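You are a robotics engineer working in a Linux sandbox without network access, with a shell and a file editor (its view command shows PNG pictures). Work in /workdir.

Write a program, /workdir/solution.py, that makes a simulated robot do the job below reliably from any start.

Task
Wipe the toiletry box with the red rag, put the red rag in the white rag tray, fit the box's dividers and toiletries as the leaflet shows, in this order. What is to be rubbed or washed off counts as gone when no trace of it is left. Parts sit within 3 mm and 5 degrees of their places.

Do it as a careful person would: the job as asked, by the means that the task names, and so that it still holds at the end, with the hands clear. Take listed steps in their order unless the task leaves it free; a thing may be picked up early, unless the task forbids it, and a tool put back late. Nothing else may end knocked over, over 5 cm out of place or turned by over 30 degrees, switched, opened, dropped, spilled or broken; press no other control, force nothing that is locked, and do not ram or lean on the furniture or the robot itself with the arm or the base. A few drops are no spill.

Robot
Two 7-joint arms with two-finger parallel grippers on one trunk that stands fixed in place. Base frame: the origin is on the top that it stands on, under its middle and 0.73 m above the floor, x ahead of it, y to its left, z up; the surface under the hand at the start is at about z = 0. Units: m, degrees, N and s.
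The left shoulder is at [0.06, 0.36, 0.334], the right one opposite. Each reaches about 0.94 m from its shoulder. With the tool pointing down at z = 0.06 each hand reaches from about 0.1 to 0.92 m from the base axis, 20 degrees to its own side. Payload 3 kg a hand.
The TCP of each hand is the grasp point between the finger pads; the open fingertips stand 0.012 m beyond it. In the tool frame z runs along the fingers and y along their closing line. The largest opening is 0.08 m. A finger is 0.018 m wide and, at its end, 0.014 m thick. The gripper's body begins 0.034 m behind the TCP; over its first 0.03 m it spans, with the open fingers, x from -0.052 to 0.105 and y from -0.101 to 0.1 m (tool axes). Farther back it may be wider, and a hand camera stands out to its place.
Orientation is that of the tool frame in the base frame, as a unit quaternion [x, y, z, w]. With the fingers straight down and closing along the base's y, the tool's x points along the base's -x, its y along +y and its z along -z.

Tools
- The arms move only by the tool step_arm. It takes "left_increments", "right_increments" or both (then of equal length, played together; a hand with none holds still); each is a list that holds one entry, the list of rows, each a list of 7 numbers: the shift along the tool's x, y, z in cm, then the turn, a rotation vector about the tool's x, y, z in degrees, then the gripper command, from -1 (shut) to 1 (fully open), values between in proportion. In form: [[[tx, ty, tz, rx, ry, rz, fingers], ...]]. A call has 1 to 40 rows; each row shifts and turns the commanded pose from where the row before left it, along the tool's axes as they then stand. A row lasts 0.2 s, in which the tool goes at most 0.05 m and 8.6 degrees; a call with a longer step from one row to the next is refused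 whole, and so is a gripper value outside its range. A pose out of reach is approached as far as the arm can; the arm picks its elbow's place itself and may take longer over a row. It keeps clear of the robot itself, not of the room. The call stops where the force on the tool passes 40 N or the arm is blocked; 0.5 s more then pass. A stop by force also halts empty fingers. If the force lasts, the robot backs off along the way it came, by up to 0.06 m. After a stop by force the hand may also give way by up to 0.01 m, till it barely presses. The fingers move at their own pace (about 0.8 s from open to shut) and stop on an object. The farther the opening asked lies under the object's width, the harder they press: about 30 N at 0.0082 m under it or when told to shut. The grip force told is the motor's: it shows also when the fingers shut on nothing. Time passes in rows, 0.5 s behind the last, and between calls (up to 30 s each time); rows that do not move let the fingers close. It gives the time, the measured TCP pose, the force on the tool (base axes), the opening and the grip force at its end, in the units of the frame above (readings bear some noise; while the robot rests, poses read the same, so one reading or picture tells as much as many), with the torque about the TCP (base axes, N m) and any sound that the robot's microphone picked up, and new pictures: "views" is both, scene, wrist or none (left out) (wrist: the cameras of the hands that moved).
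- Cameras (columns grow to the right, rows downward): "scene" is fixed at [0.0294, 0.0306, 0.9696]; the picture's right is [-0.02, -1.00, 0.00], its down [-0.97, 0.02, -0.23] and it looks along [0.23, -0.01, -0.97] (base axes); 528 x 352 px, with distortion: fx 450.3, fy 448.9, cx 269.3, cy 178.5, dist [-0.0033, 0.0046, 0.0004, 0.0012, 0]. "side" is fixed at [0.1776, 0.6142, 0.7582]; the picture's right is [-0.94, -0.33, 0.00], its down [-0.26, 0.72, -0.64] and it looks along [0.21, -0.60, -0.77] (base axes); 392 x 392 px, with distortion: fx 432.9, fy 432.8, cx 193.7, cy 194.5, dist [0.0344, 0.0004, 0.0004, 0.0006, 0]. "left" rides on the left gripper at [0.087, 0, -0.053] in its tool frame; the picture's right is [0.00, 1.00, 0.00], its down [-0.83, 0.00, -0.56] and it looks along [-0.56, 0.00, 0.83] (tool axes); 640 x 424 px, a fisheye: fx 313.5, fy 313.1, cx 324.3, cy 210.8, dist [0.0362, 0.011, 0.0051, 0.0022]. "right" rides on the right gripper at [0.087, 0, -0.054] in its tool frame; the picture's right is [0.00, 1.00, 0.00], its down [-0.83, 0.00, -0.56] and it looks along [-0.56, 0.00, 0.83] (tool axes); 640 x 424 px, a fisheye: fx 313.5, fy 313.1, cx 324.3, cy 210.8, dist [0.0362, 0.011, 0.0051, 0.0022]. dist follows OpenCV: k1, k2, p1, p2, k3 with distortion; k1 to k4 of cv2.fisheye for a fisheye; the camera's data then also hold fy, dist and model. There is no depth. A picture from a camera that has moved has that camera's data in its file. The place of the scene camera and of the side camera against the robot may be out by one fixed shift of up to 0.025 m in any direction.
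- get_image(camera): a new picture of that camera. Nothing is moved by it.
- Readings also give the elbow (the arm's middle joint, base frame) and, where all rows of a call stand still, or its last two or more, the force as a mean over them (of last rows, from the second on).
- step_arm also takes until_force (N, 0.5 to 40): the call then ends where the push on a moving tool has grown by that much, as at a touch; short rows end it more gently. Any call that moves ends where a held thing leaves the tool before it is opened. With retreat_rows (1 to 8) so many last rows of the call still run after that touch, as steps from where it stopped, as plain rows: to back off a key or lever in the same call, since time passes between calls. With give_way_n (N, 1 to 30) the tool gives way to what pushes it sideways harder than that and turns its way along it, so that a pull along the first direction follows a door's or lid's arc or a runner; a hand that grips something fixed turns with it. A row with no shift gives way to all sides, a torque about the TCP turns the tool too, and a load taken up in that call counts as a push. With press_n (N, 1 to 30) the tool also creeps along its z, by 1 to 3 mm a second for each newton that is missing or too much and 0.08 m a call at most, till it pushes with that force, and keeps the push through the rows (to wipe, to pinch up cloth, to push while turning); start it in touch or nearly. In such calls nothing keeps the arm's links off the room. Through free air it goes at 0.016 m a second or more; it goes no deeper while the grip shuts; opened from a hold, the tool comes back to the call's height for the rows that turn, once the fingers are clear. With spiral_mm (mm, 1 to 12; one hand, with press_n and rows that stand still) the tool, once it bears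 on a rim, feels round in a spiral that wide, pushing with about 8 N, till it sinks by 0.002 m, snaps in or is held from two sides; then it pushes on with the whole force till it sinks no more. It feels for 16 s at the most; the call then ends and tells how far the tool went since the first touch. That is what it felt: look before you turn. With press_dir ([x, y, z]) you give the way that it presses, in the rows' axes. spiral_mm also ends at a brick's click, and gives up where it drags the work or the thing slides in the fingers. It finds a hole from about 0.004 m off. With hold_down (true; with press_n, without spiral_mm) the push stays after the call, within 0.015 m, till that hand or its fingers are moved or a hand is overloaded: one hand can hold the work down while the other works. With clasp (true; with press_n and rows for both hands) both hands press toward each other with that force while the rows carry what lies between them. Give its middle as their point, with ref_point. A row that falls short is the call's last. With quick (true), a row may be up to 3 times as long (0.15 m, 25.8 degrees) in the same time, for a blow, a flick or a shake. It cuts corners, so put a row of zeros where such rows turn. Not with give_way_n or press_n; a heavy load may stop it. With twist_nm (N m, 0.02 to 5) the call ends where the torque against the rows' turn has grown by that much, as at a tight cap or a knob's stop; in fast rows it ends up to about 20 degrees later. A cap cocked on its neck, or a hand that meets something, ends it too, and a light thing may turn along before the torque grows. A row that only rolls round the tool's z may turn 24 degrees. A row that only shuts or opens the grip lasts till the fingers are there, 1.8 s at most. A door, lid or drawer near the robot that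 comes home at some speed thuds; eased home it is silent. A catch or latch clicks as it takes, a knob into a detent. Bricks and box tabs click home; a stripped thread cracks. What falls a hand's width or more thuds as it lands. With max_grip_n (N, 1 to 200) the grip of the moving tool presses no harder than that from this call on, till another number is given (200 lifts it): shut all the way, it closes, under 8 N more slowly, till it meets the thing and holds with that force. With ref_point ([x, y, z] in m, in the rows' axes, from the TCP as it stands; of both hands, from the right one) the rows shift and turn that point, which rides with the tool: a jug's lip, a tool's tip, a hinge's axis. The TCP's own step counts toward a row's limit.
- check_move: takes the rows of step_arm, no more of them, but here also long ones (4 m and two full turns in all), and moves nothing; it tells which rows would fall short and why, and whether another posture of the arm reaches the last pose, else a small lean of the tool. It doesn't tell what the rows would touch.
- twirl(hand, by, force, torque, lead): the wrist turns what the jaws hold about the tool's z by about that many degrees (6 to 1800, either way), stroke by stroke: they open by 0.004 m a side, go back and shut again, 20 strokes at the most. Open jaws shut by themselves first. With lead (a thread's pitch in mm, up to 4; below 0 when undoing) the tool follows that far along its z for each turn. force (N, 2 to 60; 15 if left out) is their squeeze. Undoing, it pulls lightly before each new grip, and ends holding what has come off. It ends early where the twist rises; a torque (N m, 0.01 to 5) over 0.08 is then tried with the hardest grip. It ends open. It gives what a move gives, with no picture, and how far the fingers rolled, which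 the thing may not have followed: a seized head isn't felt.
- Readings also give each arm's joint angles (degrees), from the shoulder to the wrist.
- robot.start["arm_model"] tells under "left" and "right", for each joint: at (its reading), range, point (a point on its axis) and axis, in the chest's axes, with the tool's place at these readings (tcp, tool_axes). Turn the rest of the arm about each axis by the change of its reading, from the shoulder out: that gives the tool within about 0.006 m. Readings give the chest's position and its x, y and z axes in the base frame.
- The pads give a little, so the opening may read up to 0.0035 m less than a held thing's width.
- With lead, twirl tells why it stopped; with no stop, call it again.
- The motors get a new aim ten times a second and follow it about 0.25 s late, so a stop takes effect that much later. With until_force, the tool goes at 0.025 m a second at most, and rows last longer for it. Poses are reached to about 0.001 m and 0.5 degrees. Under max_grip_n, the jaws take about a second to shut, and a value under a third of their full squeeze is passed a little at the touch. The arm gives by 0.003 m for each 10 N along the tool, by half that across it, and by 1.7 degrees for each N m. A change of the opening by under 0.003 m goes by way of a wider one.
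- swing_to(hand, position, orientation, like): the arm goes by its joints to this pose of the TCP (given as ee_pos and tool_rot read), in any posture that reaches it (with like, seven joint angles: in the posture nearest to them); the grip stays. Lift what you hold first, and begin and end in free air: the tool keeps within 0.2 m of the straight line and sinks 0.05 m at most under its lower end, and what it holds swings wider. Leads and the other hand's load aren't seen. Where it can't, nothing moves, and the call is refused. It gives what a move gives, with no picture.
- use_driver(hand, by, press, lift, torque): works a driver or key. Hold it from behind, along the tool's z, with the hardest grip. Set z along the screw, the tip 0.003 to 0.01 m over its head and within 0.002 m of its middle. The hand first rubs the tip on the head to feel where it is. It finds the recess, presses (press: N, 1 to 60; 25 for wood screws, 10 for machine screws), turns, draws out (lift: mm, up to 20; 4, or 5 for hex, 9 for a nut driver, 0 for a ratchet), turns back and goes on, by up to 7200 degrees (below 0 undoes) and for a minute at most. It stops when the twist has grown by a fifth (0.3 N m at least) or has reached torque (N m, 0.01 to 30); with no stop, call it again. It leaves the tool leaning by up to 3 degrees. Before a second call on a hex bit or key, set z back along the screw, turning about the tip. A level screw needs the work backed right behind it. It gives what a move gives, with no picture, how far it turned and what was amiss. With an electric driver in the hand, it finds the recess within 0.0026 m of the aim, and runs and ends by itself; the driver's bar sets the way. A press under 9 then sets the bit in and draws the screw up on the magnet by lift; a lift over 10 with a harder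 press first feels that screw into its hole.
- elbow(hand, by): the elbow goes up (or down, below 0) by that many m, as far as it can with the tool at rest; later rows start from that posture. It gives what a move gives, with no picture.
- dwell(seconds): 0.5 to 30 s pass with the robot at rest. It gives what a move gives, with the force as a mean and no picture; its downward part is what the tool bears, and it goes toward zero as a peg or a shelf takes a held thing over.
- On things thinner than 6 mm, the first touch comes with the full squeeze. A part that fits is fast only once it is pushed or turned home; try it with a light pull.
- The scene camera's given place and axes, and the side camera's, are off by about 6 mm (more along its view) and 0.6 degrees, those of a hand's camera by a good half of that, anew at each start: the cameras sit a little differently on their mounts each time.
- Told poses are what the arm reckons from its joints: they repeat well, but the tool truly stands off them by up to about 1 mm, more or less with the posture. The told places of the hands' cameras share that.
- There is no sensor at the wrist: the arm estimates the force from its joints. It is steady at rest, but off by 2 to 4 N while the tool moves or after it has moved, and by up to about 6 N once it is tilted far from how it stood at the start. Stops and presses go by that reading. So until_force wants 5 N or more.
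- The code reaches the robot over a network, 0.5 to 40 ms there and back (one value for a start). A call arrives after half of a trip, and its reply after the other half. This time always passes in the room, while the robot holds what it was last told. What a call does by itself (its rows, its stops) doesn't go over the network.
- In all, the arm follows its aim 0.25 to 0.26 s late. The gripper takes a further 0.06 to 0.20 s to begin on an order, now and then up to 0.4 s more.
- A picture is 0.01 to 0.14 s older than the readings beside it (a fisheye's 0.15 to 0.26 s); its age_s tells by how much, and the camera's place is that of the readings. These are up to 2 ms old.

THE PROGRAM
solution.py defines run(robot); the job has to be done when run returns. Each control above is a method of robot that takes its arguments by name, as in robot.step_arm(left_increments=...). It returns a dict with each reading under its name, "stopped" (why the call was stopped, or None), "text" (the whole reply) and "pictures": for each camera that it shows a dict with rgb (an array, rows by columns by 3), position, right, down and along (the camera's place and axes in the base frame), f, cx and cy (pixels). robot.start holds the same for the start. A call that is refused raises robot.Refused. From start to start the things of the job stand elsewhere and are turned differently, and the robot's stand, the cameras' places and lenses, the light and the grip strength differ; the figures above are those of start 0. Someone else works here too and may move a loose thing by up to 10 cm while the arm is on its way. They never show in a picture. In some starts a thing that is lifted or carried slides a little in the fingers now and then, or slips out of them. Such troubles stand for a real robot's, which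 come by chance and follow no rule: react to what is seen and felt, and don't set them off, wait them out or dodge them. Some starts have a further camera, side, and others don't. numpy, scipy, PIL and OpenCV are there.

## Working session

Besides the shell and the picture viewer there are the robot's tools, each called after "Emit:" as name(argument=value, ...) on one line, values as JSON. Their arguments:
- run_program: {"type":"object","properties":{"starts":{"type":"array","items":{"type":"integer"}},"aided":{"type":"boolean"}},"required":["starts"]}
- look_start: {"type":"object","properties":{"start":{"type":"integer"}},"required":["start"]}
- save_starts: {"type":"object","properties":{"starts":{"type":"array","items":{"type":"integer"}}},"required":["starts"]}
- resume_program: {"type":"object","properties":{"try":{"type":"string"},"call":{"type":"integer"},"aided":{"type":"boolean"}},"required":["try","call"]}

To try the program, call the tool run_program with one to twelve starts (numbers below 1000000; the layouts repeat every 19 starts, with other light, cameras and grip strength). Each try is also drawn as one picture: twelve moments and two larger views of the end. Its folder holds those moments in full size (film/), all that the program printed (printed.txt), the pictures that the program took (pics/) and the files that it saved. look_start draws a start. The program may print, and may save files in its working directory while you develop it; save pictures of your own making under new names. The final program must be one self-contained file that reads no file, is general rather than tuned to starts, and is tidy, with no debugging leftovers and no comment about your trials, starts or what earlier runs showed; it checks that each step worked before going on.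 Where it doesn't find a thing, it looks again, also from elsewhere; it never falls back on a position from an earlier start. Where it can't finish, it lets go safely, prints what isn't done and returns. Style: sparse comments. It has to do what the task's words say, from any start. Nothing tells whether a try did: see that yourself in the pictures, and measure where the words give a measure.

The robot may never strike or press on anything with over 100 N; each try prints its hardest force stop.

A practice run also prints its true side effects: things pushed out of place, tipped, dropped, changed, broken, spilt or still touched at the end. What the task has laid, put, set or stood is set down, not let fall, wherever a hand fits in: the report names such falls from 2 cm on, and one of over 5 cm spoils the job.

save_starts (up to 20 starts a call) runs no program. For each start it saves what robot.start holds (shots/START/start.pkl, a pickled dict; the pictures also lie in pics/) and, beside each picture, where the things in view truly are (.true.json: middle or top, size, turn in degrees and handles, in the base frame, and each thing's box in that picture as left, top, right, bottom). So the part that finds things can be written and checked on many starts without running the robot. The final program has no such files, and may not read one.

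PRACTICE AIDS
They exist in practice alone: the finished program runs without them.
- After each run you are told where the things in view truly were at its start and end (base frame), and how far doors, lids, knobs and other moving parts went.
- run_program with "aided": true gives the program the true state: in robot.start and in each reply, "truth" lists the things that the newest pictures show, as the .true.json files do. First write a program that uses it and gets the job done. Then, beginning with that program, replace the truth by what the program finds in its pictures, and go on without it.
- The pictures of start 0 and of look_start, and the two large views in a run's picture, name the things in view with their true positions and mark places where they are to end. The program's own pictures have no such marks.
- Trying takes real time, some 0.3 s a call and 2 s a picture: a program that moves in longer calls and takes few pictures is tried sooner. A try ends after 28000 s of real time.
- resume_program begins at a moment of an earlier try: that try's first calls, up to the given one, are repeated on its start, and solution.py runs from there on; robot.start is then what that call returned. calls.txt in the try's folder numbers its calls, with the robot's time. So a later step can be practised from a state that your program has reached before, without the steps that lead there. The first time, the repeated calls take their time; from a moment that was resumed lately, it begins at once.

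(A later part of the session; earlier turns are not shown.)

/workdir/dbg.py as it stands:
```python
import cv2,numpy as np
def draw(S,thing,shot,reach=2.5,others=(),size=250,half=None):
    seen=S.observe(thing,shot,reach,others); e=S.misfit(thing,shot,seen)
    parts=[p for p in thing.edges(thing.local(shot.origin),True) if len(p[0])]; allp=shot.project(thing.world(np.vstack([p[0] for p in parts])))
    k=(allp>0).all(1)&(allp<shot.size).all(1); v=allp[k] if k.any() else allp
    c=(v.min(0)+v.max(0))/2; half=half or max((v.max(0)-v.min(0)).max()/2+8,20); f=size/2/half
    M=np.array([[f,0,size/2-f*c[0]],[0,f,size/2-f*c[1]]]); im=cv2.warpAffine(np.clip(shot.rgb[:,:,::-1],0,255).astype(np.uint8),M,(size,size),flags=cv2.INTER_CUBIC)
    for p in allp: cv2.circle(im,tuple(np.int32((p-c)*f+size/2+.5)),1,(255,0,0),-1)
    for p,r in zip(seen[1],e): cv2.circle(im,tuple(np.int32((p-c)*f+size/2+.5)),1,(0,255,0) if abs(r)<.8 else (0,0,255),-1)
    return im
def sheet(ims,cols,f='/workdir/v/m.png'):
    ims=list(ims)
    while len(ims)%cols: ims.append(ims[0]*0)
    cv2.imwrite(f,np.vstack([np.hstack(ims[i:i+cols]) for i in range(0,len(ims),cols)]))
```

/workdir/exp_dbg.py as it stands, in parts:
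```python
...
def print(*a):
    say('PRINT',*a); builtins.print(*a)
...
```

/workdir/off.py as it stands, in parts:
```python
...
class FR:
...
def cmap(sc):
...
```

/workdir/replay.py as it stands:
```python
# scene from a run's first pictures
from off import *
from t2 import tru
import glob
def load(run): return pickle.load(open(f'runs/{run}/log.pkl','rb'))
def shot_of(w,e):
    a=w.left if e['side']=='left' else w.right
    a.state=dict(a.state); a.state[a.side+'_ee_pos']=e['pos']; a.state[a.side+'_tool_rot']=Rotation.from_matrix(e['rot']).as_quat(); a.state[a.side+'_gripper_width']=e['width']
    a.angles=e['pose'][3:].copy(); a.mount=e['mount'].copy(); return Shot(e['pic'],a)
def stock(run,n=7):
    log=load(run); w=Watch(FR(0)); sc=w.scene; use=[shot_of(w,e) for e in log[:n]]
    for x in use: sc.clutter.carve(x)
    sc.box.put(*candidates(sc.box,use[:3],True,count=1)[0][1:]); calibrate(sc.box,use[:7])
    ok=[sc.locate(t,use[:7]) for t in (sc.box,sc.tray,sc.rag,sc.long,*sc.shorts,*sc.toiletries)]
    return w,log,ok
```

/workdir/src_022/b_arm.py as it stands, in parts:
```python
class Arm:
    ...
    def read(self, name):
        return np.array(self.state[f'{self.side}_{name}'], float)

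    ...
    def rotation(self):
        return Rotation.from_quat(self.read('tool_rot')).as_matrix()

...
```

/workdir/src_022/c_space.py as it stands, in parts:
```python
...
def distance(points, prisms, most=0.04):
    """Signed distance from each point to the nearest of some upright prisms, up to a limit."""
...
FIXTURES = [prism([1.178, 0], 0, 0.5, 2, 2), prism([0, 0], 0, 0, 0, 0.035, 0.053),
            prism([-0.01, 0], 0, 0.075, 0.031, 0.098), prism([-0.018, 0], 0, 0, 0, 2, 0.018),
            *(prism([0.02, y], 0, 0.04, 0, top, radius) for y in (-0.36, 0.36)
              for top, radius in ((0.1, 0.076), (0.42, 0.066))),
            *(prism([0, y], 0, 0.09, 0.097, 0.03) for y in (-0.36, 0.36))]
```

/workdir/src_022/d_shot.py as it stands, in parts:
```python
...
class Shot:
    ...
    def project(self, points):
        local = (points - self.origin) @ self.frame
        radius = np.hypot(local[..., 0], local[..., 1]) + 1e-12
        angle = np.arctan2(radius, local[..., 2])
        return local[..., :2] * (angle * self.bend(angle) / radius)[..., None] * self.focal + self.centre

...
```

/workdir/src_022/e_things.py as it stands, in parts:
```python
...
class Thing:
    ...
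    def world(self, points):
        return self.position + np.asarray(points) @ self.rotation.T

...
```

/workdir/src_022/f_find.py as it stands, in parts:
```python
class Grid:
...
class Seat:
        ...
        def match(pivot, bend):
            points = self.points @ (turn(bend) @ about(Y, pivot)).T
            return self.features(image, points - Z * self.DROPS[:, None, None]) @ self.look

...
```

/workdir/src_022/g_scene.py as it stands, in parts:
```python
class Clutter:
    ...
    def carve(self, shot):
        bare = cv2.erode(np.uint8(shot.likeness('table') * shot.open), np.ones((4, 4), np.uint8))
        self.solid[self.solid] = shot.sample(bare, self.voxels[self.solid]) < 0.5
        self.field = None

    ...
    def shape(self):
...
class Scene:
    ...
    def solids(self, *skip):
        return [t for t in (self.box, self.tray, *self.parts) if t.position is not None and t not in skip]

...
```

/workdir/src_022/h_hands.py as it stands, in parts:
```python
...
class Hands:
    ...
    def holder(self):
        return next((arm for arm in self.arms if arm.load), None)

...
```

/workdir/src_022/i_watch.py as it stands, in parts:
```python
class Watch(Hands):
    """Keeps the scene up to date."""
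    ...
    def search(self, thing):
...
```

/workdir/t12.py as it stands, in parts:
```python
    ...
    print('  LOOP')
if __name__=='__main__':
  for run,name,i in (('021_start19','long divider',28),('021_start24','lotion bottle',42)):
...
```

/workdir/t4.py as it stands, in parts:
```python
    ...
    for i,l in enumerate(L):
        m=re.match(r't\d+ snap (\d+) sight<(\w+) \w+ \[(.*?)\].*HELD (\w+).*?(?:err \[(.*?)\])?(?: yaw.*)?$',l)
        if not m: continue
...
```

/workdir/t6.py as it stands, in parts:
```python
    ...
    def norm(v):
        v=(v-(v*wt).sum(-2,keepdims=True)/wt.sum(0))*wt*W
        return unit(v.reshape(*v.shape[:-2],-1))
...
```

Emit:
run_program(starts=[1,8,9,10,12,13,14,15], aided=true)

```text
start 1: the program ran to its end; ended at 361 s after 267 calls; force stops 0; side effects: none; picture: runs/022_start1/film.png
truly, at the start (base frame, m): red rag middle [0.255, 0.312, 0.017], its own corners [[0.19, 0.368, 0.001], [0.195, 0.32, 0.001], [0.314, 0.228, 0.001], [0.308, 0.384, 0.016]], 43% lying open; toiletry box middle [0.203, 0.1, 0.04], turned 11.0 degrees; white rag tray top [0.385, 0.315, 0.004], turned -90.0 degrees; short divider middle [0.197, -0.045, 0.03], turned -9.0 degrees; short divider middle [0.191, -0.084, 0.03], turned -9.0 degrees; long divider middle [0.185, -0.124, 0.03], turned -9.0 degrees; toner bottle middle [0.357, -0.242, 0.069], turned -148.0 degrees; lotion bottle middle [0.43, -0.174, 0.055], turned -163.0 degrees; balm pot middle [0.061, -0.218, 0.034], turned 136.0 degrees; light switch rocker middle [0.685, 0.4, 0.463], turned to 7.0 degrees (shut -7.0, open 7.0); white rag tray middle [0.385, 0.315, 0.013], turned -90.0 degrees; toiletry leaflet middle [0.571, 0.152, 0.133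], turned -90.0 degrees; ring peg middle [0.385, -0.32, 0.028], turned -90.0 degrees; ring peg middle [0.385, -0.36, 0.028], turned -90.0 degrees; ring peg middle [0.385, -0.4, 0.028], turned -90.0 degrees
truly, at the end (base frame, m): red rag middle [0.255, 0.312, 0.017], its own corners [[0.19, 0.368, 0.001], [0.195, 0.32, 0.001], [0.314, 0.228, 0.001], [0.308, 0.384, 0.016]], 43% lying open; toiletry box middle [0.203, 0.102, 0.04], turned 11.0 degrees; white rag tray top [0.385, 0.315, 0.004], turned -90.0 degrees; short divider middle [0.237, 0.109, 0.028], turned -79.0 degrees; short divider middle [0.17, 0.095, 0.028], turned -79.0 degrees; long divider middle [0.192, -0.005, 0.014], turned 6.0 degrees; toner bottle middle [0.128, 0.12, 0.075], turned 101.0 degrees; lotion bottle middle [0.266, 0.148, 0.061], turned -62.0 degrees; balm pot middle [0.21, 0.069, 0.04], turned 133.0 degrees; low wall middle [0.24, -0.53, 0.049], turned 0.0 degrees; drawer knob middle [0.385, -0.56, 0.028], turned 90.0 degrees; drawer knob middle [0.385, -0.513, 0.028], turned 90.0 degrees; low wall middle [0.24, -0.49, 0.049], turned 0.0 degrees; light switch rocker middle [0.685, 0.4, 0.463], turned to 7.0 degrees (shut -7.0, open 7.0); low wall middle [0.24, -0.45, 0.049], turned 0.0 degrees; upper divider middle [0.24, -0.41, 0.068], turned 0.0 degrees
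truly, parts that move: light switch rocker turns from -7 (shut) to 7 (open) degrees: 7 at the start, 7 to 7 on the way, 7 at the end
LET GO long divider t178 [194.  12. 176.]
Trying again: the long divider slipped out
Trying again: the long divider is not as it was
Trying again: no room for the hand at the long divider
Trying again: no room for the hand at the long divider
GAVE UP fit the long divider too many tries
LET GO toner bottle t313 [242. -62. 189.]
Trying again: the toner bottle slipped out
clock 357, 53 pictures

start 8: the program ran to its end; ended at 419 s after 379 calls; force stops 0; side effects: none; picture: runs/022_start8/film.png
truly, at the start (base frame, m): red rag middle [0.305, 0.262, 0.017], its own corners [[0.24, 0.318, 0.001], [0.245, 0.27, 0.001], [0.364, 0.178, 0.001], [0.358, 0.334, 0.016]], 43% lying open; toiletry box middle [0.308, -0.008, 0.04], turned 180.0 degrees; white rag tray top [0.435, 0.265, 0.004], turned -90.0 degrees; short divider middle [0.346, -0.138, 0.03], turned 10.0 degrees; short divider middle [0.352, -0.177, 0.03], turned 10.0 degrees; long divider middle [0.359, -0.217, 0.03], turned 10.0 degrees; toner bottle middle [0.153, -0.164, 0.069], turned 39.0 degrees; lotion bottle middle [0.162, -0.245, 0.055], turned -120.0 degrees; balm pot middle [0.272, -0.311, 0.034], turned -77.0 degrees; ring peg middle [0.435, -0.37, 0.028], turned -90.0 degrees; toiletry leaflet middle [0.626, 0.003, 0.133], turned -89.0 degrees; ring peg middle [0.435, -0.41, 0.028], turned -90.0 degrees; divider holder middle [0.352, -0.177, 0.01], turned 10.0 degrees; white rag tray middle [0.435, 0.265, 0.013], turned -90.0 degrees; ring peg middle [0.435, -0.45, 0.028], turned -90.0 degrees; tall side middle [0.29, -0.38,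 0.081], turned 0.0 degrees
truly, at the end (base frame, m): red rag middle [0.305, 0.262, 0.017], its own corners [[0.24, 0.318, 0.001], [0.245, 0.27, 0.001], [0.364, 0.178, 0.001], [0.358, 0.334, 0.016]], 43% lying open; toiletry box middle [0.308, -0.009, 0.04], turned 179.0 degrees; white rag tray top [0.435, 0.265, 0.004], turned -90.0 degrees; short divider middle [0.274, -0.009, 0.028], turned -91.0 degrees; short divider middle [0.34, -0.137, 0.023], turned -14.0 degrees; long divider middle [0.36, -0.218, 0.03], turned 10.0 degrees; toner bottle middle [0.378, -0.044, 0.075], turned -91.0 degrees; lotion bottle middle [0.238, -0.042, 0.061], turned -76.0 degrees; balm pot middle [0.33, -0.198, 0.041], turned -75.0 degrees; low wall middle [0.29, -0.58, 0.049], turned 0.0 degrees; low wall middle [0.29, -0.54, 0.049], turned 0.0 degrees; upper divider middle [0.29, -0.46, 0.068], turned 0.0 degrees; low wall middle [0.29, -0.5, 0.049], turned 0.0 degrees; tall side middle [0.29, -0.42, 0.081], turned 0.0 degrees; drawer knob middle [0.435, -0.563, 0.028], turned 90.0 degrees; drawer knob middle [0.435, -0.61, 0.028], turned 90.0 degrees
LET GO second short divider t131 [ 349. -110.  215.]
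Trying again: the second short divider slipped out
Trying again: the second short divider is not as it was
Trying again: no room for the hand at the second short divider
Trying again: no room for the hand at the second short divider
GAVE UP fit the second short divider too many tries
Trying again: no room for the hand at the long divider
Trying again: no room for the hand at the long divider
GAVE UP fit the long divider too many tries
LET GO balm pot t229 [320. -45. 210.]
Trying again: the balm pot slipped out
Trying again: no room for the hand at the second short divider
Trying again: no room for the hand at the second short divider
GAVE UP fit the balm pot too many tries
Trying again: no way to carry the lotion bottle with this hold
clock 413, 62 pictures

start 9: the program ran to its end; ended at 651 s after 433 calls; force stops 1, the hardest at 40 N; side effects: none; picture: runs/022_start9/film.png
truly, at the start (base frame, m): red rag middle [0.305, 0.362, 0.017], its own corners [[0.24, 0.418, 0.001], [0.245, 0.37, 0.001], [0.364, 0.278, 0.001], [0.358, 0.434, 0.016]], 43% lying open; toiletry box middle [0.28, 0.119, 0.04], turned -90.0 degrees; white rag tray top [0.435, 0.365, 0.004], turned -90.0 degrees; short divider middle [0.224, -0.056, 0.03], turned -26.0 degrees; short divider middle [0.206, -0.092, 0.03], turned -26.0 degrees; long divider middle [0.189, -0.128, 0.03], turned -26.0 degrees; toner bottle middle [0.362, -0.208, 0.069], turned 10.0 degrees; lotion bottle middle [0.524, -0.155, 0.055], turned -6.0 degrees; balm pot middle [0.373, -0.097, 0.034], turned -45.0 degrees; toiletry leaflet middle [0.624, 0.123, 0.133], turned -88.0 degrees; white rag tray middle [0.435, 0.365, 0.013], turned -90.0 degrees; ring peg middle [0.435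, -0.27, 0.028], turned -90.0 degrees; ring peg middle [0.435, -0.31, 0.028], turned -90.0 degrees
truly, at the end (base frame, m): red rag middle [0.305, 0.362, 0.017], its own corners [[0.24, 0.418, 0.001], [0.245, 0.37, 0.001], [0.364, 0.278, 0.001], [0.358, 0.434, 0.016]], 43% lying open; toiletry box middle [0.281, 0.119, 0.04], turned -90.0 degrees; white rag tray top [0.435, 0.365, 0.004], turned -90.0 degrees; short divider middle [0.281, 0.085, 0.028], turned 180.0 degrees; short divider middle [0.281, 0.154, 0.028], turned 180.0 degrees; long divider middle [0.281, 0.12, 0.028], turned 90.0 degrees; toner bottle middle [0.315, 0.189, 0.075], turned 0.0 degrees; lotion bottle middle [0.314, 0.05, 0.061], turned 98.0 degrees; balm pot middle [0.247, 0.119, 0.04], turned 125.0 degrees; low wall middle [0.29, -0.48, 0.049], turned 0.0 degrees; low wall middle [0.29, -0.44, 0.049], turned 0.0 degrees; drawer knob middle [0.435, -0.51, 0.028], turned 90.0 degrees; drawer knob middle [0.435, -0.463, 0.028], turned 90.0 degrees; low wall middle [0.29, -0.4, 0.049], turned 0.0 degrees; cubby base middle [0.382, -0.68, 0.009], turned -90.0 degrees; upper divider middle [0.29, -0.36, 0.068], turned 0.0 degrees
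LET GO long divider t201 [206. -83. 170.]
Trying again: the long divider slipped out
Trying again: the fingers did not get the long divider
stood up long divider t285
LET GO balm pot t364 [339. -38. 197.]
Trying again: the balm pot slipped out
stood up balm pot t456
LET GO toner bottle t592 [ 366. -207.  250.]
Trying again: the toner bottle slipped out
clock 646, 71 pictures

start 10: the program ran to its end; ended at 670 s after 454 calls; force stops 0; side effects: none; picture: runs/022_start10/film.png
truly, at the start (base frame, m): red rag middle [0.305, 0.362, 0.017], its own corners [[0.24, 0.418, 0.001], [0.245, 0.37, 0.001], [0.364, 0.278, 0.001], [0.357, 0.434, 0.016]], 43% lying open; toiletry box middle [0.255, 0.161, 0.04], turned 12.0 degrees; white rag tray top [0.435, 0.365, 0.004], turned -90.0 degrees; short divider middle [0.29, -0.016, 0.03], turned 1.0 degrees; short divider middle [0.291, -0.056, 0.03], turned 1.0 degrees; long divider middle [0.292, -0.096, 0.03], turned 1.0 degrees; toner bottle middle [0.418, -0.198, 0.069], turned 139.0 degrees; lotion bottle middle [0.38, 0.027, 0.055], turned -83.0 degrees; balm pot middle [0.156, -0.159, 0.034], turned 148.0 degrees; toiletry leaflet middle [0.628, 0.09, 0.133], turned -90.0 degrees; white rag tray middle [0.435, 0.365, 0.013], turned -90.0 degrees; address label middle [0.28, 0.8, 0.075], turned -90.0 degrees; label feeder middle [0.306, 0.8, 0.038], turned -90.0 degrees; ring peg middle [0.435, -0.27, 0.028], turned -90.0 degrees
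truly, at the end (base frame, m): 
LET GO first short divider t76 [289. 112. 202.]
Trying again: the first short divider slipped out
Trying again: the fingers did not get the first short divider
Trying again: the first short divider is not as it was
Trying again: the first short divider slid in the fingers
Trying again: the first short divider slid in the fingers
Trying again: the first short divider slid in the fingers
GAVE UP fit the first short divider too many tries
LET GO long divider t380 [283. -25. 171.]
Trying again: the long divider slipped out
stood up long divider t449
LET GO toner bottle t613 [356. -98. 194.]
Trying again: the toner bottle slipped out
clock 666, 83 pictures

start 12: the program ran to its end; ended at 475 s after 300 calls; force stops 0; side effects: none; picture: runs/022_start12/film.png
truly, at the start (base frame, m): red rag middle [0.305, 0.262, 0.016], its own corners [[0.237, 0.318, 0.001], [0.245, 0.27, 0.001], [0.368, 0.18, 0.001], [0.371, 0.318, 0.001]], 42% lying open; toiletry box middle [0.268, 0.004, 0.04], turned -14.0 degrees; white rag tray top [0.442, 0.291, 0.004], turned -94.0 degrees; short divider middle [0.238, -0.137, 0.03], turned 3.0 degrees; short divider middle [0.241, -0.177, 0.03], turned 3.0 degrees; long divider middle [0.243, -0.217, 0.03], turned 3.0 degrees; toner bottle middle [0.458, -0.17, 0.069], turned -83.0 degrees; lotion bottle middle [0.452, -0.242, 0.055], turned -95.0 degrees; balm pot middle [0.192, -0.289, 0.034], turned -60.0 degrees; toiletry leaflet middle [0.623, -0.035, 0.133], turned -91.0 degrees; ring peg middle [0.435, -0.37, 0.028], turned -90.0 degrees; white rag tray middle [0.442, 0.291, 0.013], turned -94.0 degrees; ring peg middle [0.435, -0.41, 0.028], turned -90.0 degrees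; ring peg middle [0.435, -0.45, 0.028], turned -90.0 degrees; tall side middle [0.29, -0.38, 0.081], turned 0.0 degrees; cubby leaflet middle [0.619, -0.58, 0.133], turned -90.0 degrees
truly, at the end (base frame, m): red rag middle [0.305, 0.262, 0.016], its own corners [[0.237, 0.318, 0.001], [0.245, 0.27, 0.001], [0.368, 0.18, 0.001], [0.371, 0.318, 0.001]], 42% lying open; toiletry box middle [0.269, 0.005, 0.04], turned -14.0 degrees; white rag tray top [0.442, 0.291, 0.004], turned -94.0 degrees; short divider middle [0.236, 0.013, 0.028], turned 76.0 degrees; short divider middle [0.302, -0.004, 0.028], turned 76.0 degrees; long divider middle [0.269, 0.005, 0.028], turned -14.0 degrees; toner bottle middle [0.209, 0.055, 0.075], turned -14.0 degrees; lotion bottle middle [0.344, 0.019, 0.061], turned -64.0 degrees; balm pot middle [0.208, -0.298, 0.023], turned 10.0 degrees; low wall middle [0.29, -0.58, 0.049], turned 0.0 degrees; low wall middle [0.29, -0.54, 0.049], turned 0.0 degrees; upper divider middle [0.29, -0.46, 0.068], turned 0.0 degrees; low wall middle [0.29, -0.5, 0.049], turned 0.0 degrees; tall side middle [0.29, -0.42, 0.081], turned 0.0 degrees; drawer knob middle [0.435, -0.563, 0.028], turned 90.0 degrees; drawer knob middle [0.435, -0.61, 0.028], turned 90.0 degrees
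LET GO second short divider t134 [ 238. -107.  203.]
Trying again: the second short divider slipped out
stood up second short divider t213
LET GO balm pot t360 [ 220. -180.  168.]
Trying again: the balm pot slipped out
Trying again: no room for the hand at the balm pot
Trying again: no room for the hand at the balm pot
GAVE UP fit the balm pot too many tries
clock 471, 53 pictures

start 13: the program ran to its end; ended at 772 s after 575 calls; force stops 0; side effects: none; picture: runs/022_start13/film.png
truly, at the start (base frame, m): red rag middle [0.305, 0.262, 0.017], its own corners [[0.24, 0.318, 0.001], [0.245, 0.27, 0.001], [0.364, 0.178, 0.001], [0.358, 0.334, 0.016]], 43% lying open; toiletry box middle [0.214, 0.042, 0.04], turned -138.0 degrees; white rag tray top [0.435, 0.265, 0.004], turned -90.0 degrees; short divider middle [0.297, -0.142, 0.03], turned 0.0 degrees; short divider middle [0.297, -0.182, 0.03], turned 0.0 degrees; long divider middle [0.296, -0.222, 0.03], turned 0.0 degrees; toner bottle middle [0.485, -0.057, 0.069], turned -109.0 degrees; lotion bottle middle [0.504, -0.311, 0.055], turned -163.0 degrees; balm pot middle [0.408, -0.281, 0.034], turned -10.0 degrees; light switch rocker middle [0.735, 0.35, 0.463], turned to 7.0 degrees (shut -7.0, open 7.0); white rag tray middle [0.435, 0.265, 0.013], turned -90.0 degrees; toiletry leaflet middle [0.627, 0.049, 0.133], turned -89.0 degrees; ring peg middle [0.435, -0.37, 0.028], turned -90.0 degrees; ring peg middle [0.435, -0.41, 0.028], turned -90.0 degrees; tall side middle [0.29, -0.38, 0.081], turned 0.0 degrees; divider holder middle [0.297, -0.182, 0.01], turned 0.0 degrees
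truly, at the end (base frame, m): red rag middle [0.305, 0.262, 0.017], its own corners [[0.24, 0.318, 0.001], [0.245, 0.27, 0.001], [0.364, 0.178, 0.001], [0.358, 0.334, 0.016]], 43% lying open; toiletry box middle [0.215, 0.043, 0.04], turned -138.0 degrees; white rag tray top [0.435, 0.265, 0.004], turned -90.0 degrees; short divider middle [0.24, 0.065, 0.028], turned 132.0 degrees; short divider middle [0.42, 0.039, 0.022], turned 45.0 degrees; long divider middle [0.214, 0.042, 0.028], turned 42.0 degrees; toner bottle middle [0.289, 0.066, 0.075], turned -139.0 degrees; lotion bottle middle [0.182, -0.028, 0.061], turned -107.0 degrees; balm pot middle [0.191, 0.069, 0.04], turned -8.0 degrees; low wall middle [0.29, -0.58, 0.049], turned 0.0 degrees; low wall middle [0.29, -0.54, 0.049], turned 0.0 degrees; upper divider middle [0.29, -0.46, 0.068], turned 0.0 degrees; low wall middle [0.29, -0.5, 0.049], turned 0.0 degrees; tall side middle [0.29, -0.42, 0.081], turned 0.0 degrees; drawer knob middle [0.435, -0.563, 0.028], turned 90.0 degrees; drawer knob middle [0.435, -0.61, 0.028], turned 90.0 degrees
truly, parts that move: light switch rocker turns from -7 (shut) to 7 (open) degrees: 7 at the start, 7 to 7 on the way, 7 at the end
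LET GO first short divider t66 [ 278. -149.  202.]
Trying again: the first short divider slipped out
Trying again: the first short divider is not as it was
Trying again: no room for the hand at the first short divider
Trying again: no room for the hand at the first short divider
GAVE UP fit the first short divider too many tries
LET GO long divider t202 [ 296. -222.  183.]
Trying again: the long divider slipped out
stood up long divider t280
LET GO balm pot t367 [ 308. -118.  182.]
Trying again: the balm pot slipped out
stood up first short divider t504
Trying again: the balm pot does not stand in its cell
Trying again: no room for the hand at the balm pot
Trying again: no room for the hand at the balm pot
GAVE UP fit the balm pot too many tries
clock 767, 113 pictures

start 14: the program ran to its end; ended at 509 s after 341 calls; force stops 0; side effects: none; picture: runs/022_start14/film.png
truly, at the start (base frame, m): red rag middle [0.255, 0.162, 0.017], its own corners [[0.19, 0.218, 0.001], [0.195, 0.17, 0.001], [0.314, 0.078, 0.001], [0.308, 0.234, 0.016]], 43% lying open; toiletry box middle [0.198, -0.045, 0.04], turned -83.0 degrees; white rag tray top [0.385, 0.165, 0.004], turned -90.0 degrees; short divider middle [0.258, -0.24, 0.03], turned 28.0 degrees; short divider middle [0.277, -0.275, 0.03], turned 28.0 degrees; long divider middle [0.296, -0.31, 0.03], turned 28.0 degrees; toner bottle middle [0.351, -0.123, 0.069], turned 145.0 degrees; lotion bottle middle [0.132, -0.22, 0.055], turned 76.0 degrees; balm pot middle [0.441, -0.35, 0.034], turned -8.0 degrees; toiletry leaflet middle [0.571, -0.048, 0.133], turned -91.0 degrees; light switch rocker middle [0.684, 0.25, 0.463], turned to 7.0 degrees (shut -7.0, open 7.0); white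 rag tray middle [0.385, 0.165, 0.013], turned -90.0 degrees; ring peg middle [0.385, -0.47, 0.028], turned -90.0 degrees; ring peg middle [0.385, -0.51, 0.028], turned -90.0 degrees; ring peg middle [0.385, -0.55, 0.028], turned -90.0 degrees; tall side middle [0.24, -0.48, 0.081], turned 0.0 degrees
truly, at the end (base frame, m): red rag middle [0.255, 0.162, 0.017], its own corners [[0.19, 0.218, 0.001], [0.195, 0.17, 0.001], [0.314, 0.078, 0.001], [0.308, 0.234, 0.016]], 43% lying open; toiletry box middle [0.203, -0.043, 0.04], turned -83.0 degrees; white rag tray top [0.385, 0.165, 0.004], turned -90.0 degrees; short divider middle [0.199, -0.009, 0.028], turned -173.0 degrees; short divider middle [0.207, -0.077, 0.028], turned -173.0 degrees; long divider middle [0.203, -0.043, 0.028], turned 97.0 degrees; toner bottle middle [0.227, 0.031, 0.075], turned 97.0 degrees; lotion bottle middle [0.181, -0.234, 0.019], turned -41.0 degrees; balm pot middle [0.17, -0.047, 0.04], turned 14.0 degrees; upper divider middle [0.24, -0.56, 0.068], turned 0.0 degrees; tall side middle [0.24, -0.52, 0.081], turned 0.0 degrees; tall side middle [0.24, -0.48, 0.081], turned 0.0 degrees; low wall middle [0.24, -0.6, 0.049], turned 0.0 degrees; low wall middle [0.24, -0.64, 0.049], turned 0.0 degrees; ring peg middle [0.385, -0.55, 0.028], turned -90.0 degrees; wedge key middle [0.386, -0.586, 0.024], turned 0.0 degrees
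truly, parts that move: light switch rocker turns from -7 (shut) to 7 (open) degrees: 7 at the start, 7 to 7 on the way, 7 at the end
LET GO second short divider t134 [ 257. -240.  183.]
Trying again: the second short divider slipped out
Trying again: the second short divider is not as it was
Trying again: the second short divider did not go into its slots
LET GO lotion bottle t429 [ 245. -107.  234.]
Trying again: the lotion bottle slipped out
Trying again: no room for the hand at the lotion bottle
Trying again: no room for the hand at the lotion bottle
GAVE UP fit the lotion bottle too many tries
clock 505, 67 pictures

start 15: the program ran to its end; ended at 708 s after 464 calls; force stops 0; side effects: none; picture: runs/022_start15/film.png
truly, at the start (base frame, m): red rag middle [0.305, 0.262, 0.016], its own corners [[0.238, 0.318, 0.001], [0.245, 0.27, 0.001], [0.367, 0.179, 0.001], [0.366, 0.333, 0.001]], 43% lying open; toiletry box middle [0.27, 0.03, 0.04], turned -92.0 degrees; white rag tray top [0.446, 0.243, 0.004], turned -91.0 degrees; short divider middle [0.278, -0.149, 0.03], turned 4.0 degrees; short divider middle [0.281, -0.189, 0.03], turned 4.0 degrees; long divider middle [0.284, -0.228, 0.03], turned 4.0 degrees; toner bottle middle [0.424, -0.172, 0.069], turned 43.0 degrees; lotion bottle middle [0.497, -0.207, 0.055], turned -178.0 degrees; balm pot middle [0.344, -0.302, 0.034], turned -126.0 degrees; toiletry leaflet middle [0.631, 0.079, 0.133], turned -90.0 degrees; ring peg middle [0.435, -0.37, 0.028], turned -90.0 degrees; ring peg middle [0.435, -0.41, 0.028], turned -90.0 degrees; white rag tray middle [0.446, 0.243, 0.013], turned -91.0 degrees; ring peg middle [0.435, -0.45, 0.028], turned -90.0 degrees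; tall side middle [0.29, -0.38, 0.081], turned 0.0 degrees; divider holder middle [0.281, -0.189, 0.01], turned 4.0 degrees
truly, at the end (base frame, m): red rag middle [0.305, 0.262, 0.016], its own corners [[0.237, 0.318, 0.001], [0.245, 0.27, 0.001], [0.367, 0.179, 0.001], [0.366, 0.333, 0.001]], 43% lying open; toiletry box middle [0.272, 0.029, 0.04], turned -92.0 degrees; white rag tray top [0.446, 0.243, 0.004], turned -91.0 degrees; short divider middle [0.273, 0.064, 0.028], turned 178.0 degrees; short divider middle [0.271, -0.006, 0.028], turned -2.0 degrees; long divider middle [0.282, -0.194, 0.042], turned -9.0 degrees; toner bottle middle [0.308, 0.097, 0.075], turned -3.0 degrees; lotion bottle middle [0.302, -0.042, 0.061], turned 60.0 degrees; balm pot middle [0.239, 0.03, 0.04], turned 126.0 degrees; low wall middle [0.29, -0.58, 0.049], turned 0.0 degrees; low wall middle [0.29, -0.54, 0.049], turned 0.0 degrees; upper divider middle [0.29, -0.46, 0.068], turned 0.0 degrees; low wall middle [0.29, -0.5, 0.049], turned 0.0 degrees; tall side middle [0.29, -0.42, 0.081], turned 0.0 degrees; drawer knob middle [0.435, -0.563, 0.028], turned 90.0 degrees; drawer knob middle [0.435, -0.61, 0.028], turned 90.0 degrees
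LET GO first short divider t78 [ 276. -121.  203.]
Trying again: the first short divider slipped out
stood up first short divider t174
LET GO long divider t323 [ 281. -155.  172.]
Trying again: the long divider slipped out
Trying again: no room for the hand at the long divider
Trying again: no room for the hand at the long divider
GAVE UP fit the long divider too many tries
LET GO lotion bottle t459 [ 461. -177.  284.]
Trying again: the lotion bottle slipped out
Trying again: no room to put the lotion bottle down
stood up lotion bottle t599
clock 702, 77 pictures
```

```bash
cd /workdir; for s in 1 8 10; do echo "#### $s"; awk '/LETGO/{n=0} {if(n<16 && f)print; n++} /LETGO/{f=1;print}' runs/022_start$s/trace.txt | grep -v "locate [tlbfs]" | sed 's/  */ /g' | cut -c1-170; done
```

```text
#### 1
LETGO long divider
PRINT Trying again: the long divider slipped out
t189 snap 22 look_at<view right [183.9 -14.6 207. ] [70.2 34. 0. ] w79.9 
t191 snap 23 look_at<view right [277.6 61.9 207.4] [70.2 34. 0. ] w79.9 
t193 snap 24 look_at<view right [162.2 105.3 206.7] [70.2 34. 0. ] w79.9 
 confirm toiletry box -> True err [-0.3 -0.6 -0.1] yaw 0.0 tilt 0/0
 locate_fallen long divider -> True err [-97.1 78.1 27.7] yaw -84.8 tilt 120/20 at [95. 73. 42.]
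 examine long divider -> True 
=== stand up long divider
t198 snap 25 look_at<view right [119.3 107.3 207.4] [56.2 34. 0. ] w79.9 
 confirm long divider -> False err [-97.1 78.1 27.7] yaw -84.8 tilt 120/20
PRINT Trying again: the long divider is not as it was
===== long divider
 check right [ 0.12 0.11 0.21 56.21 34. 0. ] [ 0.32 0.25 0.25 56.21 22. 0. ] right hand would fall short: row 2, 3, 4, 5, 6 (row 2: the arm would meet the other arm; shor
LETGO toner bottle
LETGO toner bottle
PRINT Trying again: the toner bottle slipped out
t316 snap 44 look_at<view left [231.6 -37.4 207.3] [-66.6 34. 0. ] w0.0 
t318 snap 45 look_at<view left [ 218. -156.2 206.6] [-66.6 34. 0. ] w0.0 
t320 snap 46 look_at<view left [ 327.9 -108.8 208. ] [-66.6 34. 0. ] w0.0 
 confirm toiletry box -> True err [ 0.1 -0.3 -0.5] yaw 0.1 tilt 0/0
 locate_fallen toner bottle -> True err [-0.8 0.1 0.2] yaw -1.1 tilt 0/0 at [ 274. -118. 69.]
 examine toner bottle -> True 
===== toner bottle
t327 snap 47 look_at<view left [ 316.3 -123.3 206.7] [-7.1 34. 0. ] w0.0 
 confirm toner bottle -> True err [-0.8 -0.5 -0.1] yaw -0.2 tilt 0/0
t329 snap 48 pick<fit left [ 277.1 -118.9 168.3] [-6.2 44. 0. ] w52.9 
 confirm toner bottle -> True err [-0.7 -0.3 -0.3] yaw -0.0 tilt 0/0
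 grasp toner bottle left [ 277. -119. 88.] [-6. 44. 0.] grip [ 3. 0. 88.] [ 0. 44. 0.] w 0.035
#### 8
LETGO second short divider
PRINT Trying again: the second short divider slipped out
t134 snap 16 look_at<view left [335. -86.1 207.4] [-58.5 34. 0. ] w0.0 
t136 snap 17 look_at<view left [ 336.8 -208. 206.5] [-58.5 34. 0. ] w0.0 
t138 snap 18 look_at<view left [ 440.5 -144.1 206.8] [-58.5 34. 0. ] w0.0 
 confirm toiletry box -> True err [ 0.4 0. -0.3] yaw 0.5 tilt 0/0
 confirm long divider -> True err [ 0.3 0.6 -0.5] yaw -0.5 tilt 0/0
 locate_fallen second short divider -> True err [ 24.8 -88.3 -13.8] yaw 29.7 tilt 0/9 at [ 373. -218. 28.]
 examine second short divider -> True 
=== stand up second short divider
t144 snap 19 look_at<view left [ 414.3 -211.4 207.6] [ 9.7 34. 0. ] w0.0 
 confirm second short divider -> False err [ 24.8 -88.3 -13.8] yaw 29.7 tilt 0/9
 confirm toiletry box -> True err [ 0.5 -0.7 0.6] yaw 0.4 tilt 0/0
LETGO balm pot
LETGO balm pot
PRINT Trying again: the balm pot slipped out
t233 snap 36 look_at<view left [304.7 -21.7 207.3] [-57.3 34. 0. ] w0.0 
t235 snap 37 look_at<view left [ 310.6 -142.2 206. ] [-57.3 34. 0. ] w0.0 
t237 snap 38 look_at<view left [411.9 -76.7 207.8] [-57.3 34. 0. ] w0.0 
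 confirm toiletry box -> True err [ 0.3 -0.2 -0.4] yaw 0.4 tilt 0/0
 confirm second short divider -> False err [ 35.2 -46.9 -1.2] yaw 23.3 tilt 90/0
 locate_fallen second short divider -> True err [ 0.2 -1.1 -0.1] yaw 0.3 tilt 90/95 at [ 340. -138. 23.]
 confirm long divider -> True err [-0.2 -1.9 -0.6] yaw -0.3 tilt 5/0
 locate_fallen balm pot -> True err [-3.3 -4.9 -6.4] yaw -0.0 tilt 88/87 at [ 327. -203. 35.]
 examine balm pot -> True 
=== stand up second short divider
t245 snap 39 look_at<look_around left [ 487.2 -184.7 247.8] [-57.3 22. 0. ] w0.0 
#### 10
LETGO first short divider
PRINT Trying again: the first short divider slipped out
t84 snap 10 look_at<view right [276.1 86.4 206.9] [64.1 34. 0. ] w79.9 
t86 snap 11 look_at<view right [377. 153.7 207.7] [64.1 34. 0. ] w79.9 
t88 snap 12 look_at<view right [268.3 208.3 207.2] [64.1 34. 0. ] w79.9 
 confirm toiletry box -> True err [ 0.4 -0.1 -0.5] yaw -0.0 tilt 0/0
 confirm second short divider -> True err [ 0.1 -0.5 -1.2] yaw 0.1 tilt 0/0
 confirm lotion bottle -> True err [ 0.1 -0.7 -0.7] yaw -0.0 tilt 0/0
 locate_fallen first short divider -> True err [ 38.3 -92.4 -0.2] yaw 0.6 tilt 0/149 at [ 328. -108. 30.]
 examine first short divider -> True 
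=== stand up first short divider
t101 snap 13 look_at<look_around left [ 483.8 -142.3 249.1] [10. 22. 0.] w0.0 
t103 snap 14 look_at<look_around left [ 369. -129.6 238.1] [10. 34. 0.] w0.0 
LETGO long divider
LETGO long divider
PRINT Trying again: the long divider slipped out
t391 snap 50 look_at<view left [268.6 -1.1 207.9] [-59.9 34. 0. ] w19.6 
t393 snap 51 look_at<view left [ 268.7 -121.1 207.2] [-59.9 34. 0. ] w19.6 
t395 snap 52 look_at<view left [374.4 -60.4 206.8] [-59.9 34. 0. ] w19.6 
 confirm toiletry box -> True -
 confirm first short divider -> True -
 confirm balm pot -> True -
 confirm lotion bottle -> True -
 locate_fallen long divider -> True - at [ 297. -137. 9.]
 examine long divider -> True 
=== stand up long divider
LETGO toner bottle
LETGO toner bottle
PRINT Trying again: the toner bottle slipped out
t621 snap 74 look_at<view left [339.4 -74.1 205.5] [-57.1 34. 0. ] w51.1 
t623 snap 75 look_at<view left [ 347.1 -194.2 207.7] [-57.1 34. 0. ] w51.1 
t626 snap 76 look_at<view left [ 448.8 -130. 207.4] [-57.1 34. 0. ] w51.1 
 confirm toiletry box -> True -
 locate_fallen toner bottle -> True - at [ 384. -142. 69.]
 examine toner bottle -> True 
===== toner bottle
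t634 snap 77 look_at<view left [ 407.8 -107.9 207.6] [55.2 34. 0. ] w51.1 
 confirm toner bottle -> True -
t636 snap 78 pick<fit left [ 385.1 -139.5 167.8] [55.3 44. 0. ] w53.1 
 confirm toner bottle -> True -
 grasp toner bottle left [ 385. -140. 87.] [56. 44. 0.] grip [ 3. 0. 88.] [ 0. 44. 0.] w 0.035
```

```bash
cd /workdir; cat > falls.py <<'E'
from replay import *
import re
def falls(pat='022_start*'):
    out=[]
    for d in sorted(glob.glob('runs/'+pat),key=lambda d:int(d.split('start')[1])):
        run=d[5:]; T=open(d+'/trace.txt').read().split('\n'); log=None
        for k,l in enumerate(T):
            m=re.match('PRINT Trying again: the (.*) slipped out',l)
            if m and 'rag' not in l:
                i=[int(re.search(r'snap (\d+)',x).group(1)) for x in T[k:k+12] if ' snap ' in x][:3]
                out.append((run,m.group(1),i))
    return out
def truth_of(log,name,idx):
    bel=log[idx[0]]['belief']; T=[t for i in idx for t in log[i]['truth'] or [] if t['name'] in name and 'centre' in t]
    if 'short' in name:
        o=bel[[n for n in bel if 'short' in n and n!=name][0]]; T=[t for t in T if np.linalg.norm(np.array(t['centre'])-o[0]-o[1]@[0,0,.022])>.012]
    return T[-1] if T else None
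if __name__=='__main__':
    from dbg import sheet
    ims=[]; last=None
    for run,name,idx in falls():
        if run!=last: log=load(run); last=run; w=Watch(FR(0))
        t=truth_of(log,name,idx)
        if not t: print(run,name,'no truth'); continue
        shots=[shot_of(w,log[i]) for i in idx]; c=np.array(t['centre'])
        sh=min(shots,key=lambda s:np.linalg.norm(s.project(c)-[320,170])); p=np.int32(np.clip(sh.project(c),[150,120],[490,304]))
        im=np.uint8(np.clip(sh.rgb,0,255))[p[1]-120:p[1]+120,p[0]-150:p[0]+150,::-1].copy()
        cv2.putText(im,f'{run[9:]} {name[:7]} t{t.get("tilt")}',(3,15),0,.55,(0,255,255),2); ims.append(im); print(run,name,idx,t['centre'],t.get('tilt'),'from',log[idx[0]]['belief'][name][0])
    sheet(ims,5)
E
python3 falls.py
```

```text
022_start1 long divider [22, 23, 24] [0.192, -0.005, 0.014] 120 from [0.194 0.012 0.   ]
022_start1 toner bottle [44, 45, 46] [0.275, -0.118, 0.069] 0 from [ 0.242 -0.062  0.   ]
022_start8 second short divider [16, 17, 18] [0.348, -0.13, 0.042] 0 from [ 0.349 -0.111  0.   ]
022_start8 balm pot [36, 37, 38] [0.33, -0.198, 0.041] 88 from [ 0.32  -0.045  0.   ]
022_start9 long divider [22] [0.165, -0.161, 0.008] 102 from [ 0.206 -0.083  0.   ]
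022_start9 balm pot [35, 36, 37] [0.43, -0.094, 0.023] 89 from [ 0.339 -0.038  0.   ]
022_start9 toner bottle [62, 63, 64] [0.364, -0.208, 0.069] 0 from [ 0.366 -0.207  0.   ]
022_start10 first short divider [10, 11, 12] [0.423, -0.037, 0.022] 180 from [0.289 0.112 0.   ]
022_start10 long divider no truth
022_start10 toner bottle no truth
022_start12 second short divider [16, 17, 18] [0.238, -0.159, 0.023] 90 from [ 0.238 -0.107  0.   ]
022_start12 balm pot [34, 35, 36] [0.208, -0.298, 0.023] 89 from [ 0.22 -0.18  0.  ]
022_start13 first short divider [10, 11, 12] [0.294, -0.175, 0.042] 0 from [ 0.279 -0.149  0.   ]
022_start13 long divider [32, 33, 34] [0.302, -0.169, 0.028] 101 from [ 0.296 -0.222  0.   ]
022_start13 balm pot [44, 45, 46] [0.328, -0.069, 0.034] 180 from [ 0.308 -0.118  0.   ]
022_start14 second short divider [16, 17, 18] [0.257, -0.241, 0.03] 0 from [ 0.257 -0.24   0.   ]
022_start14 lotion bottle [51, 52, 53] [0.181, -0.234, 0.019] 90 from [ 0.245 -0.107  0.   ]
022_start15 first short divider [10, 11, 12] [0.288, -0.117, 0.054] 91 from [ 0.276 -0.121  0.   ]
022_start15 long divider [32, 33, 34] [0.282, -0.194, 0.042] 0 from [ 0.281 -0.155  0.   ]
022_start15 lotion bottle [56, 57, 58] [0.546, -0.268, 0.019] 90 from [ 0.461 -0.177  0.   ]
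```

View /workdir/v/m.png

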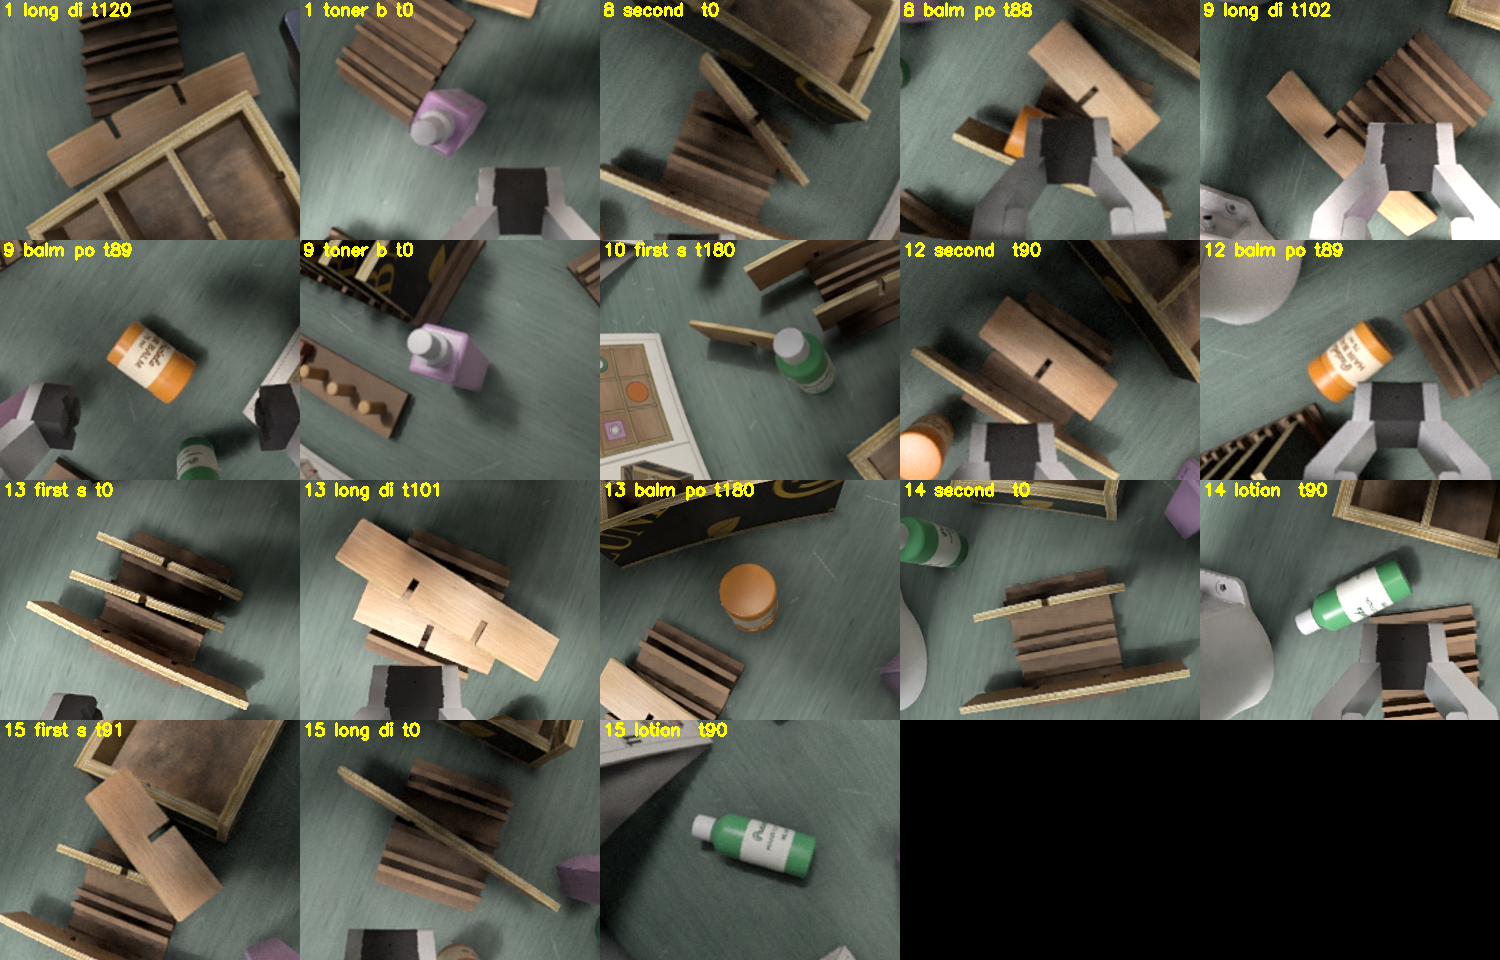

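```bash
cd /workdir; cat > t15.py <<'E'
# scenes at the moments of the falls (before) and of giving up
from falls import *
import copy
out={}
for d in sorted(glob.glob('runs/022_start*')):
    run=d[5:]; T=open(d+'/trace.txt').read().split('\n'); marks={}; last=0
    for l in T:
        m=re.search(r' snap (\d+)',l)
        if m: last=int(m.group(1))
        m=re.match('GAVE UP fit the (.*) too',l)
        if m: marks[last]=('stuck',m.group(1))
    for r,name,idx in falls(run): marks[idx[0]]=('fall',name)
    w,log,ok=stock(run); sc=w.scene
    for i,e in enumerate(log):
        if i<7: continue
        sc.clutter.carve(shot_of(w,e))
        if i in marks:
            for t in sc.solids(): t.position,t.rotation=e['belief'][t.name]
            out[run,i]=(*marks[i],copy.deepcopy(sc))
pickle.dump(out,open('v/falls.pkl','wb')); print([(k,v[:2]) for k,v in out.items()])
E
time python3 t15.py; cat > t16.py <<'E'
from t12 import *
from dbg import sheet
D=pickle.load(open('v/falls.pkl','rb')); ims=[]
for (run,i),(kind,name,sc) in D.items():
    if kind!='stuck': continue
    p=[q for q in sc.parts if q.name==name][0]; w=Watch(FR(0)); w.scene=sc
    im=cv2.resize(np.ascontiguousarray(cmap(sc)),None,fx=2,fy=2,interpolation=cv2.INTER_NEAREST)
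    def px(q): i,j=((q[:2]-[-.1,-.75])/.01*6+3).astype(int); return im.shape[1]-1-j,im.shape[0]-1-i
    G=Grid([-.1,-.6],[.6,.6],.004).points.reshape(-1,3)
    for q in G[distance(G,[*FIXTURES[1:],*sc.holder.values()])<0]: cv2.circle(im,px(q),0,(90,90,160),-1)
    for q in p.world(p.surface): cv2.circle(im,px(q),0,(0,255,0),-1)
    im=im[130:,250:730].copy()
    cv2.putText(im,f'{run[9:]} {p.name[:5]} z{p.world(p.middle)[2]*1e3:.0f} t{np.degrees(np.arccos(p.rotation[2,2])):.0f}',(5,20),0,.6,(255,255,255),2); ims.append(im)
sheet(ims,3)
E
python3 t16.py
```

```text
[(('022_start1', 22), ('fall', 'long divider')), (('022_start1', 29), ('stuck', 'long divider')), (('022_start1', 44), ('fall', 'toner bottle')), (('022_start10', 10), ('fall', 'first short divider')), (('022_start10', 40), ('stuck', 'first short divider')), (('022_start10', 50), ('fall', 'long divider')), (('022_start10', 74), ('fall', 'toner bottle')), (('022_start12', 16), ('fall', 'second short divider')), (('022_start12', 34), ('fall', 'balm pot')), (('022_start12', 40), ('stuck', 'balm pot')), (('022_start13', 10), ('fall', 'first short divider')), (('022_start13', 22), ('stuck', 'first short divider')), (('022_start13', 32), ('fall', 'long divider')), (('022_start13', 44), ('fall', 'balm pot')), (('022_start13', 97), ('stuck', 'balm pot')), (('022_start14', 16), ('fall', 'second short divider')), (('022_start14', 51), ('fall', 'lotion bottle')), (('022_start14', 57), ('stuck', 'lotion bottle')), (('022_start15', 10), ('fall', 'first short divider')), (('022_start15', 32), ('fall', 'long divider')), (('022_start15', 46), ('stuck', 'long divider')), (('022_start15', 56), ('fall', 'lotion bottle')), (('022_start8', 16), ('fall', 'second short divider')), (('022_start8', 25), ('stuck', 'second short divider')),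 (('022_start8', 31), ('stuck', 'long divider')), (('022_start8', 36), ('fall', 'balm pot')), (('022_start8', 44), ('stuck', 'balm pot')), (('022_start9', 22), ('fall', 'long divider')), (('022_start9', 35), ('fall', 'balm pot')), (('022_start9', 62), ('fall', 'toner bottle'))]
real	1m23.685s
user	1m35.335s
sys	0m0.955s
```

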